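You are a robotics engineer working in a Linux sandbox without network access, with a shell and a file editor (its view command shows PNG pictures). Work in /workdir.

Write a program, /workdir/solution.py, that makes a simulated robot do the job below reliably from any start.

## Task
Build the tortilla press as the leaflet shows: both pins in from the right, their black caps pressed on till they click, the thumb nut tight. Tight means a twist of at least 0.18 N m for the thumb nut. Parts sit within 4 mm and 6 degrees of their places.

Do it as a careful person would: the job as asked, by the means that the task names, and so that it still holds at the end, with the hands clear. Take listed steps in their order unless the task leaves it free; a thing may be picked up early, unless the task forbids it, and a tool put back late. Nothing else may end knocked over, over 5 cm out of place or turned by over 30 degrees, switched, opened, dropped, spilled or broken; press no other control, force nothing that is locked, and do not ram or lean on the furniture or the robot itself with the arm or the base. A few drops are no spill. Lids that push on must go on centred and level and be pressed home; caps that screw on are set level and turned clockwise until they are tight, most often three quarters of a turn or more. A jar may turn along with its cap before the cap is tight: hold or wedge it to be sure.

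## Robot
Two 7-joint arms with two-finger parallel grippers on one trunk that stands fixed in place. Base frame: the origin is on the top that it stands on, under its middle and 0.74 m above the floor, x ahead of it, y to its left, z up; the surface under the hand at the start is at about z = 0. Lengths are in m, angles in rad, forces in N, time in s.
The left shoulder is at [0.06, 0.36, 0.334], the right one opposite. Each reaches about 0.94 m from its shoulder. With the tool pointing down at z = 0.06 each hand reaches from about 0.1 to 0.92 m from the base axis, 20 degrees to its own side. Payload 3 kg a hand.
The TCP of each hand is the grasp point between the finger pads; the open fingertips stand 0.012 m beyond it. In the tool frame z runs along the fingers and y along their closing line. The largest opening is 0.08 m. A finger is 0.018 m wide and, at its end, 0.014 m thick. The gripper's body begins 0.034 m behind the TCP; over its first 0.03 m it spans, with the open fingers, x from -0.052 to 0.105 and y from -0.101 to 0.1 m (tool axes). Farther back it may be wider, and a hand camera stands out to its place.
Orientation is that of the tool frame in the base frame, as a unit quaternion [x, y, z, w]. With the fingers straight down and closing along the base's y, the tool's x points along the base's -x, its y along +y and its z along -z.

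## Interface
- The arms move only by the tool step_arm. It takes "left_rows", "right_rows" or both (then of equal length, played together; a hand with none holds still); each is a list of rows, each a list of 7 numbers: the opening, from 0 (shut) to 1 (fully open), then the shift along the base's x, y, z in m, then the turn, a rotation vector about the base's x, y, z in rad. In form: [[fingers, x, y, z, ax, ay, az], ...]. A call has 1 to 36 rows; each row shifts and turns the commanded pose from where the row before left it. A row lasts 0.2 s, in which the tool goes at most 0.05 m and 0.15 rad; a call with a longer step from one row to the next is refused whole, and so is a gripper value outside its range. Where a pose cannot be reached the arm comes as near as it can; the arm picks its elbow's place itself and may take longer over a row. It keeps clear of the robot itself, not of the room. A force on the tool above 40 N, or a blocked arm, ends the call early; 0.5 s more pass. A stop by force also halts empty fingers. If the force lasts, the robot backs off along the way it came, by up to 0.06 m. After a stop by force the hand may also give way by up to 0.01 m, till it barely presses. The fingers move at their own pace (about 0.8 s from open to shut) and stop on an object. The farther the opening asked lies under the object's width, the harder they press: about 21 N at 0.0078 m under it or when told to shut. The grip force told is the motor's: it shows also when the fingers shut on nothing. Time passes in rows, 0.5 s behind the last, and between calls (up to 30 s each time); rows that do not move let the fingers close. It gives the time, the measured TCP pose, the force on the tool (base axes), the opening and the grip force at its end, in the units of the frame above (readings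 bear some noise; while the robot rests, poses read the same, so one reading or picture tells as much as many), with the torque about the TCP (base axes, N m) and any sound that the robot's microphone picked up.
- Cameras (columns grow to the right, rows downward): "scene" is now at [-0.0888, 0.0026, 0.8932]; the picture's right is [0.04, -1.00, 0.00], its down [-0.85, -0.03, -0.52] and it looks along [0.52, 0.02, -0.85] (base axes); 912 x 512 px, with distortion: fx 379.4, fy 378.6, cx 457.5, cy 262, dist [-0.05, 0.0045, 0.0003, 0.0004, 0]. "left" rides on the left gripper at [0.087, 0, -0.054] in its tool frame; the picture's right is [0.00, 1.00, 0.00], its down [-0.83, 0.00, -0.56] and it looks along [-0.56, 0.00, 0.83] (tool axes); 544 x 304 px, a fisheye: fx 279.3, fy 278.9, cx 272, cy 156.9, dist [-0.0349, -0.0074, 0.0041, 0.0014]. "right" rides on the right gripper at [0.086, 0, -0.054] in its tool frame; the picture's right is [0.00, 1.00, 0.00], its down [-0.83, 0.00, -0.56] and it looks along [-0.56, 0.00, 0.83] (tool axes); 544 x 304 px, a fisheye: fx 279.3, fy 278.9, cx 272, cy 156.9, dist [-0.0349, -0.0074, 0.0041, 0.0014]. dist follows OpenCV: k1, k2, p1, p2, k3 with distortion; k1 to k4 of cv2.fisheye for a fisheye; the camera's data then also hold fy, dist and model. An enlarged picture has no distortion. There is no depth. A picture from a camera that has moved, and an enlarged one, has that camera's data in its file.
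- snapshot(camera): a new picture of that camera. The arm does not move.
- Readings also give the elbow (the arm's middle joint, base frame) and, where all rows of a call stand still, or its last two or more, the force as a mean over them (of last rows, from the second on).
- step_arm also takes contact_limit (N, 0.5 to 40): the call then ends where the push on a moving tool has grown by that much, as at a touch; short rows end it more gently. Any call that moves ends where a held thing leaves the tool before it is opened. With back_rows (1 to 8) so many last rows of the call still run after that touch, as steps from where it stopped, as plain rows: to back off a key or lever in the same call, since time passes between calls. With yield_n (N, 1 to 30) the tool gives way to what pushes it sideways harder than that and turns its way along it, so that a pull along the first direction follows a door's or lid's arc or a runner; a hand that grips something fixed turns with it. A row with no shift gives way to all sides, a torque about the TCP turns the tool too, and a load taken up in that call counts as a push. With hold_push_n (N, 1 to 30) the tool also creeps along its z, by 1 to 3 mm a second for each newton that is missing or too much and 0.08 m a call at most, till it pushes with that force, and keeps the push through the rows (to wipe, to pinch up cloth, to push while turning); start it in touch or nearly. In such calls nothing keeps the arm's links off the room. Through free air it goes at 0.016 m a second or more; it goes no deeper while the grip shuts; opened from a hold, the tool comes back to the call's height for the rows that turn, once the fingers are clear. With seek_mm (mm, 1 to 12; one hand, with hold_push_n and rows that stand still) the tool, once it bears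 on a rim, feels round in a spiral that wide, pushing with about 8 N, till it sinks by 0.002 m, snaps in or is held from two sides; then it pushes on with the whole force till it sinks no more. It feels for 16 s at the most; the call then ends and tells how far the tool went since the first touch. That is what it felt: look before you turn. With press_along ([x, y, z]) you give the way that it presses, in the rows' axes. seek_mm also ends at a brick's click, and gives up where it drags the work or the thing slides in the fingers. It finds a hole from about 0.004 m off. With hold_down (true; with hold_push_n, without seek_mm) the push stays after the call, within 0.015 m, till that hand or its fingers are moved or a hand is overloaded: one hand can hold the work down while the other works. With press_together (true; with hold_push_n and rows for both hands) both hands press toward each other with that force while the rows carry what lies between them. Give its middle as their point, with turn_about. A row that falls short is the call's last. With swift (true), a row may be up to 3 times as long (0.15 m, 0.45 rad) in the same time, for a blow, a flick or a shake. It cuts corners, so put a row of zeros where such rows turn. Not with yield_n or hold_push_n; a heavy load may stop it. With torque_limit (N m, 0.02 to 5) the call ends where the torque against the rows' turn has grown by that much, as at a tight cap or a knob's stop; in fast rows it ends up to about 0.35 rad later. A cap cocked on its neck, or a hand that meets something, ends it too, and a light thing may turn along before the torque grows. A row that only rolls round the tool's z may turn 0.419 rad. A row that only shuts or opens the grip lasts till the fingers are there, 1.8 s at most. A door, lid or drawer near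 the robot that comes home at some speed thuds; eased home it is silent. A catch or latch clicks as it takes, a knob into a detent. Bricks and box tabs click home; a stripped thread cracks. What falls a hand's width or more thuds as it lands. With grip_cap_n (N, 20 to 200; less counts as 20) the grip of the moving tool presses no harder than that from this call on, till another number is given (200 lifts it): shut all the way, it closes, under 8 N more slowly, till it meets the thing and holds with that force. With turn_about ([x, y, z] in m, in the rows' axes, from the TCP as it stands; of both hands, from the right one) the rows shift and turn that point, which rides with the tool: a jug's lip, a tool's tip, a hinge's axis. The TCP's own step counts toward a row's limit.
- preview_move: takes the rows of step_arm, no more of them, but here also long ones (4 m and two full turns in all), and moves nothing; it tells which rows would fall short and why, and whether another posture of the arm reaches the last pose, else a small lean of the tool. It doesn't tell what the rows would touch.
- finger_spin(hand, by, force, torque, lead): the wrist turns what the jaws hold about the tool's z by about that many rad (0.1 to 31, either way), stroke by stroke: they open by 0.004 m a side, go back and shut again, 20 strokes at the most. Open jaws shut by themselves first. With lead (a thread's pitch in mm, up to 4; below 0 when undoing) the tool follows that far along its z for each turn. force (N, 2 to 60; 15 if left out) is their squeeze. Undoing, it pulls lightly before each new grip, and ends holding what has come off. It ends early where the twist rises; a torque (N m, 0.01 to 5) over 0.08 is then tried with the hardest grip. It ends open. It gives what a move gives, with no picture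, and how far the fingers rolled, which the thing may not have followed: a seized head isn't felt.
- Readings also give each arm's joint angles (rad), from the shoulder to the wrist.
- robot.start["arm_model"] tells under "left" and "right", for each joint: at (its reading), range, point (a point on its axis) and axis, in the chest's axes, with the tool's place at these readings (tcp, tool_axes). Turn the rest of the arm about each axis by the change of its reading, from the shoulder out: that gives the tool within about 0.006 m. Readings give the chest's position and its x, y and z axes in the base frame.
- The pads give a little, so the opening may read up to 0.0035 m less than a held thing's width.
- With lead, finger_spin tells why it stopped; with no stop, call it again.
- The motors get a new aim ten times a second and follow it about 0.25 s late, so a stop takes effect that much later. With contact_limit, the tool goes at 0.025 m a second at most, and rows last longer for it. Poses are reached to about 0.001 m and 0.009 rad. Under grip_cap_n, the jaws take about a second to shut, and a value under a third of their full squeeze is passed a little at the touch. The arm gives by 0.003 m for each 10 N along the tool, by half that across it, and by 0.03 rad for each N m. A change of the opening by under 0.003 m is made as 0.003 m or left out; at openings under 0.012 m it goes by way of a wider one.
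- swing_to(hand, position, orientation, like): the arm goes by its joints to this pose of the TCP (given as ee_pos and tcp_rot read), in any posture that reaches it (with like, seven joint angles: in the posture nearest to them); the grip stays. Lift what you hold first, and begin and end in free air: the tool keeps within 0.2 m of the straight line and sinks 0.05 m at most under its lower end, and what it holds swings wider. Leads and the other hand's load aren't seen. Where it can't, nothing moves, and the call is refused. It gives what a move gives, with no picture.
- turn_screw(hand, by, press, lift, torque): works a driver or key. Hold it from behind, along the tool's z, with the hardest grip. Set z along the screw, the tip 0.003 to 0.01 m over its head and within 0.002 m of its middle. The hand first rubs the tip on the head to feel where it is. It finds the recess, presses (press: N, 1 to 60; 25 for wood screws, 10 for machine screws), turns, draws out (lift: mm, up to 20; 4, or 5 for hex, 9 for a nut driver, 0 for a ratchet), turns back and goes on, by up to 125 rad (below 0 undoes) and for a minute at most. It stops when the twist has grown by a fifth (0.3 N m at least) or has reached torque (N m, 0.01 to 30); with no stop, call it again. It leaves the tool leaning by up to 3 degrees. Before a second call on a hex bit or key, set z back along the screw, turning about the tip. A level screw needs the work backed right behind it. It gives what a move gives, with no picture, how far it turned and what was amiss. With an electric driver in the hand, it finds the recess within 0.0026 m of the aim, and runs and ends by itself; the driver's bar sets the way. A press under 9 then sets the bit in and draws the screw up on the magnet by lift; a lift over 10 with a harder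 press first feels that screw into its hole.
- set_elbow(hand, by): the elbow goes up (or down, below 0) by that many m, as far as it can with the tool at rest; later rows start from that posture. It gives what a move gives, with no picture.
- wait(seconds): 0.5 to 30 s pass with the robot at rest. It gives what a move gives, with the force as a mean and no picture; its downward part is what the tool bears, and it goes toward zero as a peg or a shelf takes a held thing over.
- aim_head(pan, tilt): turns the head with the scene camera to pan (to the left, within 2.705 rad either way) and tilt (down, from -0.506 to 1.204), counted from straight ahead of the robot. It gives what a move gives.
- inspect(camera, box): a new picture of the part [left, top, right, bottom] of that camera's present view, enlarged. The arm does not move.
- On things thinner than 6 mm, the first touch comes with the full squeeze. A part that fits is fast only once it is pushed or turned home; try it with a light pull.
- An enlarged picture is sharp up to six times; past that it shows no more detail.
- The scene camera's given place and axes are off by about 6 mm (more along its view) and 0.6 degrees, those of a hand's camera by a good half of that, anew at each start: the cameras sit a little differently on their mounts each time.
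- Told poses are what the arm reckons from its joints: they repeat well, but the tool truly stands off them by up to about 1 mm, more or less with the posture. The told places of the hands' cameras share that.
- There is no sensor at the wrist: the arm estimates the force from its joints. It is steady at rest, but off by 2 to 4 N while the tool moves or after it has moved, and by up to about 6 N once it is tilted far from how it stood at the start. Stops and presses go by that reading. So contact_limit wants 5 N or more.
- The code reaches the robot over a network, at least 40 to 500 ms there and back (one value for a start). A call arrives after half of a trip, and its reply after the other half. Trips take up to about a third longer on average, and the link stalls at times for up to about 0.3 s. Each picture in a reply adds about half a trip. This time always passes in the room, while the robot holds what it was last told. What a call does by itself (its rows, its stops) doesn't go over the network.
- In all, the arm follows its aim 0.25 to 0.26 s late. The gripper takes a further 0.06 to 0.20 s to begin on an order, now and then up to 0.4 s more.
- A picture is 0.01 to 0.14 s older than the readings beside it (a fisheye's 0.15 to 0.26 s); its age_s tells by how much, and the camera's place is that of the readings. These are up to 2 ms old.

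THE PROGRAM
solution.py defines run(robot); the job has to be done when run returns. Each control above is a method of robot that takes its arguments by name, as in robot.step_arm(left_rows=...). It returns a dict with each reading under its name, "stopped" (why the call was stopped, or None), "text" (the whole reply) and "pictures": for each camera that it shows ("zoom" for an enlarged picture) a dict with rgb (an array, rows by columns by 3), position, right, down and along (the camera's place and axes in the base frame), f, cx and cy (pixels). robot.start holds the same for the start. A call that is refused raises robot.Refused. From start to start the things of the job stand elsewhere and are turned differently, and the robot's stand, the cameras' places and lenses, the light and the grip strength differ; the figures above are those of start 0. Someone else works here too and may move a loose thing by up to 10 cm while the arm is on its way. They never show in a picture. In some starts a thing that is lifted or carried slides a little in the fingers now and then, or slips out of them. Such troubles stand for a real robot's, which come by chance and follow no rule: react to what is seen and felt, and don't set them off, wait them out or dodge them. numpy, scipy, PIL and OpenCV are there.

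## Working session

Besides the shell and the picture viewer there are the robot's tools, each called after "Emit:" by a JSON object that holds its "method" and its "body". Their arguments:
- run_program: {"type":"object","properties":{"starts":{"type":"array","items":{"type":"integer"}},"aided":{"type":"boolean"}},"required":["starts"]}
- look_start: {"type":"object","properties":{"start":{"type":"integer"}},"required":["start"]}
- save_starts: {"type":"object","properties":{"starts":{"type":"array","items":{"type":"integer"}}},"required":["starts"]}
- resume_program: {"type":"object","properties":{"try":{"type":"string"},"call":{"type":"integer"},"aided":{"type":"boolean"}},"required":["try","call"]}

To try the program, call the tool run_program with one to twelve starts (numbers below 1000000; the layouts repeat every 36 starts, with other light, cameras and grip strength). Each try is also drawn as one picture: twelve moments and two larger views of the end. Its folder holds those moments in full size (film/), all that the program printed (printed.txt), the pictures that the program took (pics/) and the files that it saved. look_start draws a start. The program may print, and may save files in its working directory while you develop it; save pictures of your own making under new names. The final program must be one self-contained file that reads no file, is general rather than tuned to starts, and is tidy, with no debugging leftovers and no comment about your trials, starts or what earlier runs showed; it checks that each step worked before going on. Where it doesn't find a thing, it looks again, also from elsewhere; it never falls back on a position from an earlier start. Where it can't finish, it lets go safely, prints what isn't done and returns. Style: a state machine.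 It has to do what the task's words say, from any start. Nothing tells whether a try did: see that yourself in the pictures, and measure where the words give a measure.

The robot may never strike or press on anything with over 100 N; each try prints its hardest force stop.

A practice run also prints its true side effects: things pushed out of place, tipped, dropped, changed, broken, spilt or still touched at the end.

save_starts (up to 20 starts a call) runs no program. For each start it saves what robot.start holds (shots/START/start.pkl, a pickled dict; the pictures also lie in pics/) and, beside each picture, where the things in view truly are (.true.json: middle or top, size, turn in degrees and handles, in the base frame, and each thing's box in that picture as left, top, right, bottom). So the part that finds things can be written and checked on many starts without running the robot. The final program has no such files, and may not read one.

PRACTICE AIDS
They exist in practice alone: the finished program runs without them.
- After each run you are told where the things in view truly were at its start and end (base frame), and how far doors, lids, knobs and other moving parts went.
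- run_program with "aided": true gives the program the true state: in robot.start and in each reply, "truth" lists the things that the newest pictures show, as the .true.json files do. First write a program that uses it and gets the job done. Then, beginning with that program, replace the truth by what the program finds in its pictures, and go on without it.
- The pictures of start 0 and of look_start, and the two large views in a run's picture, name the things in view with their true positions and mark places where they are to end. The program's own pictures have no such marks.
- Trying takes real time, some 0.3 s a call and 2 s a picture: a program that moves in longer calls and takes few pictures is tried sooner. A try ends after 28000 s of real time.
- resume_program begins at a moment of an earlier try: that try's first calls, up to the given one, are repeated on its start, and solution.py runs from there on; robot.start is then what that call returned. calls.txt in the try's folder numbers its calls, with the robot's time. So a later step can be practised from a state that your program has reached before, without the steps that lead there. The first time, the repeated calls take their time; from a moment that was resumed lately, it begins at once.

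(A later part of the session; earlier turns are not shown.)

```bash
cd /workdir && ls -la . src dev exp && wc -l src/*.py dev/*.py
```

```text
.:
total 100
drwxr-xr-x 10 agent agent  4096 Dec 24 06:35 .
drwxr-xr-x 22 root  root   4096 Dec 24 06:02 ..
-rw-r--r--  1 agent agent   279 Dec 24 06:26 build.py
drwxr-xr-x  3 agent agent  4096 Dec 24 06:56 dev
drwxr-xr-x  2 agent agent  4096 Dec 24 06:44 exp
-rw-r--r--  1 agent agent   557 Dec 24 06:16 mont.py
drwxr-xr-x  2 agent agent  4096 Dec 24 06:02 pics
drwxr-xr-x 25 agent agent  4096 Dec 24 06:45 runs
drwxr-xr-x 38 agent agent  4096 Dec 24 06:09 shots
-rw-r--r--  1 agent agent 43859 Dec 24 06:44 solution.py
drwxr-xr-x  2 agent agent  4096 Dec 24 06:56 src
drwxr-xr-x  3 agent agent  4096 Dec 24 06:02 start0
-rw-r--r--  1 agent agent   734 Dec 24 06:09 tr.py
drwxr-xr-x  2 agent agent  4096 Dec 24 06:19 v

dev:
total 144
drwxr-xr-x  3 agent agent  4096 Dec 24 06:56 .
drwxr-xr-x 10 agent agent  4096 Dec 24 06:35 ..
drwxr-xr-x  2 agent agent  4096 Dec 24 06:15 __pycache__
-rw-r--r--  1 agent agent  3058 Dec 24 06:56 data.py
-rw-r--r--  1 agent agent  1209 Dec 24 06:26 dv.py
-rw-r--r--  1 agent agent   579 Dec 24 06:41 fake.py
-rw-r--r--  1 agent agent  4336 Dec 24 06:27 meas.py
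-rw-r--r--  1 agent agent  3380 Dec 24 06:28 meas2.py
-rw-r--r--  1 agent agent 60908 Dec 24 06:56 sol.py
-rw-r--r--  1 agent agent  1223 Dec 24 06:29 t1.py
-rw-r--r--  1 agent agent  1753 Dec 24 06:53 t10.py
-rw-r--r--  1 agent agent  1018 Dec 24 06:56 t11.py
-rw-r--r--  1 agent agent   904 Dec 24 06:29 t2.py
-rw-r--r--  1 agent agent  1097 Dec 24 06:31 t3.py
-rw-r--r--  1 agent agent  1022 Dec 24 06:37 t4.py
-rw-r--r--  1 agent agent   792 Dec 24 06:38 t5.py
-rw-r--r--  1 agent agent   922 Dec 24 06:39 t6.py
-rw-r--r--  1 agent agent   918 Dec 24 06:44 t7.py
-rw-r--r--  1 agent agent   983 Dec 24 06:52 t8.py
-rw-r--r--  1 agent agent   540 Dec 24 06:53 t9.py
-rw-r--r--  1 agent agent  2683 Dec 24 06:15 xl.py

exp:
total 16
drwxr-xr-x  2 agent agent 4096 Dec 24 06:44 .
drwxr-xr-x 10 agent agent 4096 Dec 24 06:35 ..
-rw-r--r--  1 agent agent 3787 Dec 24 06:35 e1.py
-rw-r--r--  1 agent agent 2565 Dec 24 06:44 e2.py

src:
total 84
drwxr-xr-x  2 agent agent  4096 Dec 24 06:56 .
drwxr-xr-x 10 agent agent  4096 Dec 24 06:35 ..
-rw-r--r--  1 agent agent 13874 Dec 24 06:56 10_geometry.py
-rw-r--r--  1 agent agent  6309 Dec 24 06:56 20_parts.py
-rw-r--r--  1 agent agent  8357 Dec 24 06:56 30_fit.py
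-rw-r--r--  1 agent agent   660 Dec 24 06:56 35_world.py
-rw-r--r--  1 agent agent 12086 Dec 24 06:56 40_find.py
-rw-r--r--  1 agent agent  5507 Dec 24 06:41 50_arm.py
-rw-r--r--  1 agent agent 14115 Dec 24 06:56 60_motion.py
   323 src/10_geometry.py
   126 src/20_parts.py
   179 src/30_fit.py
    25 src/35_world.py
   217 src/40_find.py
   103 src/50_arm.py
   291 src/60_motion.py
    46 dev/data.py
    22 dev/dv.py
     9 dev/fake.py
    73 dev/meas.py
    50 dev/meas2.py
  1264 dev/sol.py
    20 dev/t1.py
    26 dev/t10.py
    14 dev/t11.py
    16 dev/t2.py
    19 dev/t3.py
    15 dev/t4.py
    17 dev/t5.py
    11 dev/t6.py
    11 dev/t7.py
    16 dev/t8.py
     9 dev/t9.py
    46 dev/xl.py
  2948 total
```

```bash
cd /workdir && cat src/00*.py src/10_geometry.py src/20_parts.py
```

```text
import itertools
from collections import namedtuple
from functools import cached_property, lru_cache, partial

import cv2
import numpy as np
from scipy.sparse.csgraph import dijkstra
from scipy.spatial.transform import Rotation

MM = 1e-3
DEG = np.pi / 180
X, Y, Z = np.eye(3)


# ---------------------------------------------------------------- geometry

def unit(v):
    return v / np.maximum(np.linalg.norm(v, axis=-1, keepdims=True), 1e-12)


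def turn(vector):
    """Rotation matrix of a rotation vector."""
    return cv2.Rodrigues(np.asarray(vector, float))[0]


def turn_vector(rotation):
    return Rotation.from_matrix(rotation).as_rotvec()


def frame(position=(0, 0, 0), rotation=None):
    pose = np.eye(4)
    pose[:3, 3] = position
    if rotation is not None:
        pose[:3, :3] = rotation
    return pose


def spin(axis, angle):
    return frame(rotation=turn(axis * angle))


def inverse(pose):
    return frame(-pose[:3, :3].T @ pose[:3, 3], pose[:3, :3].T)


def apply(pose, points):
    return np.asarray(points, float) @ pose[:3, :3].T + pose[:3, 3]


def shifted(pose, shift):
    return frame(pose[:3, 3] + shift, pose[:3, :3])


def nudged(pose, step):
    """The pose shifted by step[:3] and turned about its own origin by step[3:]."""
    return frame(pose[:3, 3] + step[:3], turn(step[3:]) @ pose[:3, :3])


def step_between(start, end):
    return np.r_[end[:3, 3] - start[:3, 3], turn_vector(end[:3, :3] @ start[:3, :3].T)]


def angle_between(a, b):
    return np.arccos(np.clip(unit(a) @ unit(b), -1, 1))


def turn_onto(a, b):
    """The shortest rotation that takes direction a to direction b."""
    axis = np.cross(a, b)
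    if np.linalg.norm(axis) < 1e-9:
        axis = np.cross(a, X if abs(a[0]) < 0.9 else Y)
    return turn(unit(axis) * angle_between(a, b))


def cross(a, b):
    return a[..., [1, 2, 0]] * b[..., [2, 0, 1]] - a[..., [2, 0, 1]] * b[..., [1, 2, 0]]


class Solids:
    """A set of boxes and cylinders (along their own z), for sight and collision tests."""

    def __init__(self, poses=(), halves=(), rounds=()):
        self.poses = np.array(poses, float).reshape(-1, 4, 4)
        self.halves = np.array(halves, float).reshape(-1, 3)
        self.rounds = np.array(rounds, bool)

    def __len__(self):
        return len(self.rounds)

    @staticmethod
    def join(sets):
        sets = [Solids(), *sets]
        return Solids(*(np.concatenate([getattr(s, name) for s in sets])
                        for name in ('poses', 'halves', 'rounds')))

    def moved(self, pose):
        return Solids(pose @ self.poses, self.halves, self.rounds)

    def grown(self, margin):
        return Solids(self.poses, self.halves + margin, self.rounds)

    def pick(self, which):
        return Solids(self.poses[which], self.halves[which], self.rounds[which])

    def local(self, points):
        return (points[None] - self.poses[:, None, :3, 3]) @ self.poses[:, :3, :3]

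    def distances(self, points):
        """Signed distance from each solid (rows) to each point (columns)."""
        return self.distances_local(self.local(points))

    def distances_local(self, points):
        q = np.abs(points)
        q[self.rounds, :, 0] = np.hypot(q[self.rounds, :, 0], q[self.rounds, :, 1])
        q[self.rounds, :, 1] = -1
        q -= self.halves[:, None]
        a, b, c = q[..., 0], q[..., 1], q[..., 2]
        outside = np.sqrt(np.maximum(a, 0) ** 2 + np.maximum(b, 0) ** 2 + np.maximum(c, 0) ** 2)
        return outside + np.minimum(np.maximum(np.maximum(a, b), c), 0)

    def near(self, point, reach):
        return self.pick(self.distances(np.array([point]))[:, 0] < reach)

    def hide(self, points, eye):
        """Which points are hidden from the eye."""
        if not len(self) or not len(points):
            return np.zeros(len(points), bool)
        middle = points.mean(0)
        spread = np.linalg.norm(points - middle, axis=1).max()
        centres = self.poses[:, :3, 3] - middle
        sight = eye - middle
        along = np.clip(centres @ sight / (sight @ sight), 0, 1)
        aside = np.linalg.norm(centres - along[:, None] * sight, axis=1)
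        close = self.pick(aside < spread + np.linalg.norm(self.halves, axis=1))
        start = close.local(points)
        ray = close.local(eye[None]) - start
        ray[np.abs(ray) < 1e-9] = 1e-9
        half = close.halves[:, None]
        first, second = (-half - start) / ray, (half - start) / ray
        low, high = np.minimum(first, second), np.maximum(first, second)
        enter = np.maximum(np.maximum(low[..., 0], low[..., 1]), np.maximum(low[..., 2], 0))
        leave = np.minimum(np.minimum(high[..., 0], high[..., 1]), np.minimum(high[..., 2], 1))
        hit = enter < leave
        r = close.rounds
        flat, way = start[r, :, :2], ray[r, :, :2]
        nearest = np.clip(-(flat * way).sum(2) / (way * way).sum(2), enter[r], leave[r])
        hit[r] &= np.linalg.norm(flat + nearest[..., None] * way, axis=2) < close.halves[r, :1]
        return hit.any(0)


def split(points, size):
    """Cut a set of points into compact groups of equal size."""
    if len(points) <= size:
        return [np.resize(points, (size, 3))]
    ordered = points[np.argsort(points[:, np.ptp(points, axis=0).argmax()])]
    return split(ordered[:len(points) // 2], size) + split(ordered[len(points) // 2:], size)


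class Cloud:
    """The skin of something that moves, grouped for quick distance tests."""

    def __init__(self, points):
        self.groups = np.array(split(points, 48))
        self.centres = (self.groups.min(1) + self.groups.max(1)) / 2
        self.radii = np.linalg.norm(self.groups - self.centres[:, None], axis=2).max(1)

    def gaps(self, poses, solids, reach):
        """For each pose the least distance to the solids, as far as it is under `reach`."""
        gaps = np.full(len(poses), reach)
        for first in range(0, len(poses), 100):
            batch = poses[first:first + 100]
            centres = self.centres @ batch[:, :3, :3].transpose(0, 2, 1) + batch[:, None, :3, 3]
            middle = centres.mean((0, 1))
            spread = (np.linalg.norm(centres - middle, axis=2) + self.radii).max()
            close = solids.near(middle, spread + reach)
            rough = close.distances(centres.reshape(-1, 3)).reshape(len(close), *centres.shape[:2])
            solid, pose, group = np.nonzero(rough - self.radii < reach)
            relative = np.linalg.inv(close.poses)[solid] @ batch[pose]
            local = self.groups[group] @ relative[:, :3, :3].transpose(0, 2, 1) + relative[:, None, :3, 3]
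            np.minimum.at(gaps, first + pose, close.pick(solid).distances_local(local).min(1))
        return gaps


class Shape:
    """A rigid model: solids, sample points on its edges and on its skin. Sizes are given in mm."""

    def __init__(self, spacing):
        self.spacing = spacing
        self.solids = Solids()
        self.edges = np.zeros((0, 4, 3))
        self.sides = np.zeros((0, 4))
        self.skin = np.zeros((0, 2, 3))
        self.hulls = []

    @cached_property
    def cloud(self):
        return Cloud(self.skin[:, 0])

    @cached_property
    def core(self):
        """Points well inside the solids."""
        random = np.random.default_rng(0)
        areas = np.sort(self.solids.halves)[:, 1:].prod(1)
        which = random.choice(len(areas), 40, p=areas / areas.sum())
        inside = random.uniform(-1, 1, (40, 3)) * np.maximum(self.solids.halves[which] - 3 * MM, 0.3 * MM)
        inside[self.solids.rounds[which], :2] *= 0.75
        return np.einsum('nij,nj->ni', self.solids.poses[which, :3, :3], inside) + self.solids.poses[which, :3, 3]

    def count(self, length, spacing=None):
        return max(2, int(round(length) / (spacing or self.spacing) + 0.5))

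    def add_edges(self, points, tangents, first, second):
        parts = np.broadcast_arrays(np.asarray(points) * MM, tangents, first, second)
        self.edges = np.concatenate([self.edges, np.stack(parts, 1)])

    def add_skin(self, points, normals):
        parts = np.broadcast_arrays(np.asarray(points) * MM, normals)
        self.skin = np.concatenate([self.skin, np.stack(parts, 1)])

    def add_solid(self, centre, half, is_round, rotation=None):
        solid = Solids([frame(np.array(centre) * MM, rotation)], [np.array(half) * MM], [is_round])
        self.solids = Solids.join([self.solids, solid])

    def line(self, start, end, first, second):
        start, end = np.array(start, float), np.array(end, float)
        n = self.count(np.linalg.norm(end - start))
        points = start + (np.arange(n)[:, None] + 0.5) / n * (end - start)
        self.add_edges(points, unit(end - start), first, second)
        return self

    def box(self, xs, ys, zs, drawn=True):
        bounds = np.array([xs, ys, zs], float)
        centre, half = bounds.mean(1), np.abs(np.diff(bounds)[:, 0]) / 2
        self.add_solid(centre, half, False)
        self.hulls.append((centre + half * list(itertools.product((-1, 1), repeat=3))) * MM)
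        for i in range(3):
            j, k = (i + 1) % 3, (i + 2) % 3
            a, b, c = np.eye(3)[[i, j, k]]
            if drawn:
                for s, t in itertools.product((-1, 1), repeat=2):
                    middle = centre + s * half[j] * b + t * half[k] * c
                    self.line(middle - half[i] * a, middle + half[i] * a, s * b, t * c)
            u, v = (np.linspace(-1, 1, self.count(2 * half[m], 2.5 * self.spacing) + 1) * half[m]
                    for m in (j, k))
            grid = (u[:, None, None] * b + v[None, :, None] * c).reshape(-1, 3)
            for s in (-1, 1):
                self.add_skin(centre + s * half[i] * a + grid, s * a)
        return self

    def include(self, other, position, rotation):
        """Add another shape, shifted and turned."""
        pose = frame(np.array(position) * MM, rotation)
        self.solids = Solids.join([self.solids, other.solids.moved(pose)])
        self.add_skin(apply(pose, other.skin[:, 0]) / MM, other.skin[:, 1] @ rotation.T)
        self.add_edges(apply(pose, other.edges[:, 0]) / MM, *other.edges[:, 1:].transpose(1, 0, 2) @ rotation.T)
        self.hulls += [apply(pose, hull) for hull in other.hulls]
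        return self

    def ring(self, radius, least=12):
        n = max(least, self.count(2 * np.pi * radius))
        angles = (np.arange(n) + 0.5) * 2 * np.pi / n
        return np.stack([np.cos(angles), np.sin(angles), np.zeros(n)], 1)

    def hole(self, centre, normal, diameter):
        radial = self.ring(diameter / 2, 20) @ turn_onto(Z, normal).T
        self.add_edges(centre + radial * diameter / 2, np.cross(normal, radial), normal, normal)
        return self

    def square_hole(self, centre, width):
        corners = centre + width / 2 * np.array([[1, 1, 0], [-1, 1, 0], [-1, -1, 0], [1, -1, 0]])
        for i in range(4):
            self.line(corners[i - 1], corners[i], Z, Z)
        return self

    def lathe(self, profile, at=(0, 0)):
        """A turned solid along z; the profile lists (radius, height) from the bottom up."""
        at = np.r_[at, 0.0]
        profile = np.array([(0, profile[0][1]), *profile, (0, profile[-1][1])], float)
        run = np.diff(profile, axis=0)
        normals = unit(np.stack([run[:, 1], -run[:, 0]], 1))
        hull = []
        for (radius, height), below, above in zip(profile[1:-1], normals, normals[1:]):
            radial = self.ring(radius)
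            self.add_edges(at + radial * radius + height * Z, np.cross(Z, radial),
                           radial * below[0] + Z * below[1], radial * above[0] + Z * above[1])
            hull.append(at + self.ring(0) * radius + height * Z)
        self.hulls.append(np.concatenate(hull) * MM)
        for (r0, z0), (r1, z1), normal in zip(profile, profile[1:], normals):
            for f in np.linspace(0, 1, self.count(np.hypot(r1 - r0, z1 - z0), 2.5 * self.spacing)):
                radial = self.ring(max(r0, r1) / 2.5, 8)
                self.add_skin(at + radial * (r0 + f * (r1 - r0)) + (z0 + f * (z1 - z0)) * Z,
                              radial * normal[0] + Z * normal[1])
            if z1 > z0:
                radius = min(r0, r1)
                self.add_solid(at + (z0 + z1) / 2 * Z, (radius, radius, (z1 - z0) / 2), True)
                n = self.count(z1 - z0)
                f = (np.arange(n)[:, None] + 0.5) / n
                points = ((1 - f) * (r0, z0) + f * (r1, z1)) * MM
                self.sides = np.concatenate([self.sides, np.c_[points, np.tile(normal, (n, 1))]])
                self.lathe_at = at * MM
        return self

    def outline(self, eye):
        """Edge points that face the eye (own frame): points, tangents, and outward
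        normals, which are zero where the edge isn't part of the silhouette."""
        points, tangents, first, second = self.edges.transpose(1, 0, 2)
        sight = unit(eye - points)
        a, b = (sight * first).sum(1), (sight * second).sum(1)
        keep = np.maximum(a, b) > 0.1
        outward = (first + second) * (np.minimum(a, b) < 0)[:, None]
        found = [(points[keep], tangents[keep], outward[keep])]
        if len(self.sides):
            eye = eye - self.lathe_at
            radius, height, nr, nz = self.sides.T
            cosine = (radius - nz * (eye[2] - height) / nr) / max(np.hypot(*eye[:2]), 1e-6)
            keep = np.abs(cosine) < 0.98
            radius, height, nr, nz = self.sides[keep].T[:, :, None]
            for sign in (-1, 1):
                angle = np.arctan2(eye[1], eye[0]) + sign * np.arccos(cosine[keep])
                radial = np.stack([np.cos(angle), np.sin(angle), 0 * angle], 1)
                found.append((self.lathe_at + radial * radius + Z * height,
                              Z * nr - radial * nz, radial * nr + Z * nz))
        return tuple(np.concatenate(column) for column in zip(*found))


# ---------------------------------------------------------------- the kit

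HALF_TURNS = [spin(axis, np.pi) for axis in (X, Y, Z)]
Hold = namedtuple('Hold', 'axis centre half width')


class Kind:
    """What is known of one sort of thing.

    `tone` is its colour against that of the press base, `rests` the own directions that may
    point up, `twins` the turns that leave it the same (a `turned` thing may also spin round its z),
    `lookalikes` those that nearly do, and `holds` the faces by which the fingers may take it."""

    def __init__(self, name, shape, tone, rests=(Z,), turned=False, twins=(), lookalikes=(), holds=()):
        self.name, self.shape, self.tone, self.rests, self.turned = name, shape, tone, rests, turned
        self.twins, self.lookalikes, self.holds = [np.eye(4), *twins], lookalikes, holds
        self.corners = np.concatenate(shape.hulls)
        self.radius = np.linalg.norm(self.corners, axis=1).max()

    def resting(self, up, position, yaw):
        """The pose in which the thing rests on a level surface at that position."""
        rotation = turn(Z * yaw) @ turn_onto(up, Z)
        return frame(position - Z * (self.corners @ up).min(), rotation)


def hold(axis, centre, half, width):
    """A pair of faces `width` apart along the axis; `half` is their half size. In mm."""
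    return Hold(axis, np.array(centre) * MM, np.array(half) * MM, width * MM)


def base_shape():
    shape = Shape(3).box((-125, 125), (-85, 85), (0, 32))
    for side in (-1, 1):
        shape.square_hole(np.array([102.3, 68 * side, 32]), 17).square_hole(np.array([-98, 23.5 * side, 32]), 17)
    return shape


def post_board_shape():
    shape = Shape(6).box((-165, 165), (-130, 130), (0, 6)).box((60, 100), (-115, 115), (6, 26))
    return shape.square_hole(np.array([80, -90, 26]), 18.8).square_hole(np.array([80, -30, 26]), 18.8)


def pin_board_shape():
    shape = Shape(6).box((-165, 165), (-140, 140), (0, 6)).box((-135, -105), (-115, -25), (6, 18))
    for x, y in ((130, 70), (130, -60), (75, 0), (75, -60)):
        shape.box((x - 8, x + 8), (y - 3, y + 3), (6, 18), drawn=False)
        for side in (-1, 1):
            shape.box((x + 4.6 * side, x + 8 * side), (y - 3, y + 3), (18, 23), drawn=False)
    return shape.hole(np.array([-120, -45, 18]), Z, 11).hole(np.array([-120, -95, 18]), Z, 11)


def leaflet_shape():
    shape = Shape(10).box((-177, 0), (-210, 210), (0, 2))
    shape.include(Shape(10).box((-3, 0), (-210, 210), (0, 296)), (0, 0, 2), turn(-28 * DEG * Y))
    for side in (-1, 1):
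        shape.box((-170, -60), (136 * side, 144 * side), (2, 110), drawn=False)
        shape.box((-160, -110), (136 * side, 144 * side), (110, 200), drawn=False)
    return shape


def post_shape(depth, height, hole_height):
    shape = Shape(1.6).box((-13, 13), (-depth / 2, depth / 2), (-height / 2, height / 2))
    shape.box((-8, 8), (-8, 8), (-height / 2 - 18, -height / 2))
    for side in (-1, 1):
        shape.hole(np.array([0, side * depth / 2, hole_height - height / 2]), Y * side, 8.9)
    return shape


def plate_shape():
    shape = Shape(3).box((-90, 63.4), (-75, 75), (-10, 10)).box((63.4, 90), (-55, 55), (-10, 10))
    shape.box((-31.3, -1.3), (-70, 70), (10, 32))
    for side in (-1, 1):
        shape.hole(np.array([-16.3, 38 * side, 32]), Z, 10.6).hole(np.array([78, 55 * side, 0]), Y * side, 8.9)
    return shape


def pin_shape(length):
    tip, head = -length / 2, length / 2 - 12
    return Shape(1.6).lathe([(1.5, tip), (4, tip + 4), (4, head), (9, head), (9, head + 12)])


def block_shape():
    shape = Shape(2).box((-14, 14), (-55, 55), (-7, 7))
    for side, face in itertools.product((-1, 1), repeat=2):
        shape.hole(np.array([0, 38 * side, 7 * face]), Z * face, 11)
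    return shape


def lever_shape():
    shape = Shape(2.5).box((-116.5, 116.5), (-11, 11), (-11, 11)).lathe([(4, 11), (4, 51), (3, 52)], (106.5, 0))
    return shape.hole(np.array([-103.5, 11, 0]), Y, 8.9).hole(np.array([-103.5, -11, 0]), -Y, 8.9)


def tube_shape(radius, height, bore):
    shape = Shape(1.3).lathe([(radius, -height / 2), (radius, height / 2)])
    return shape.hole(Z * height / 2, Z, bore).hole(-Z * height / 2, -Z, bore)


LIGHT_WOOD, DARK_WOOD, GREY = (0, 0, 0), (0, 0, 0), (0, 0, 0)
QUARTER_TURN = [spin(Z, np.pi / 2)]
BASE = Kind('base', base_shape(), LIGHT_WOOD, lookalikes=HALF_TURNS[2:])
POST_BOARD = Kind('post board', post_board_shape(), GREY, lookalikes=HALF_TURNS[2:])
PIN_BOARD = Kind('pin board', pin_board_shape(), GREY, lookalikes=HALF_TURNS[2:])
LEAFLET = Kind('leaflet', leaflet_shape(), (0, 0, 0))
TALL_POST = Kind('tall post', post_shape(22, 82, 68), DARK_WOOD, (Z, X, Y), False, HALF_TURNS[2:], QUARTER_TURN,
                 [hold(X, (0, 0, 27), (0, 11, 14), 26), hold(Y, (0, 0, 27), (13, 0, 14), 22)])
SHORT_POST = Kind('short post', post_shape(24, 28, 10), DARK_WOOD, (Z, X, Y, -Z), False, HALF_TURNS[2:], QUARTER_TURN,
                  [hold(X, (0, 0, 0), (0, 12, 14), 26), hold(Y, (0, 0, 0), (13, 0, 14), 24)])
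PLATE = Kind('plate', plate_shape(), (0, 0, 0), holds=[hold(X, (-16.3, 0, 21), (0, 9, 11), 30)])
LONG_PIN = Kind('long pin', pin_shape(186), (0, 0, 0), (X,), True, (), HALF_TURNS[:1],
                [hold(Y, (0, 0, 0), (0, 0, 9), 8)])
SHORT_PIN = Kind('short pin', pin_shape(96), (0, 0, 0), (X,), True, (), HALF_TURNS[:1],
                 [hold(Y, (0, 0, 10), (0, 0, 9), 8)])
CAP = Kind('cap', Shape(1).lathe([(8.4, -9), (9, -8.4), (9, 7), (7, 9)]).hole(-9 * Z, -Z, 10), (0, 0, 0),
           (Z, X, -Z), True, (), HALF_TURNS[:1], [hold(Y, (0, 0, 0), (0, 0, 7), 18)])
DOWEL = Kind('dowel', Shape(1).lathe([(3.8, -18), (5, -16.5), (5, 16.5), (3.8, 18)]), LIGHT_WOOD,
             (Z, X), True, HALF_TURNS[:1], (), [hold(Y, (0, 0, 8), (0, 0, 8.5), 10)])
BLOCK = Kind('block', block_shape(), DARK_WOOD, (Z, X), False, HALF_TURNS, (), [hold(X, (0, 0, 0), (0, 9, 7), 28)])
LEVER = Kind('lever', lever_shape(), LIGHT_WOOD, (Z, Y, -Y), False, (), HALF_TURNS[2:],
             [hold(Y, (10, 0, 0), (9, 0, 11), 22)])
GRIP = Kind('red grip', tube_shape(13, 30, 9.3), (0, 0, 0), (Z, X), True, HALF_TURNS[:1], (),
            [hold(Y, (0, 0, 2), (0, 0, 13), 26)])
NUT = Kind('thumb nut', tube_shape(13.8, 12, 8.7), (0, 0, 0), (Z, X), True, HALF_TURNS[:1], (),
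           [hold(Y, (0, 0, 0), (0, 0, 6), 28)])cat: 'src/00*.py': No such file or directory
```

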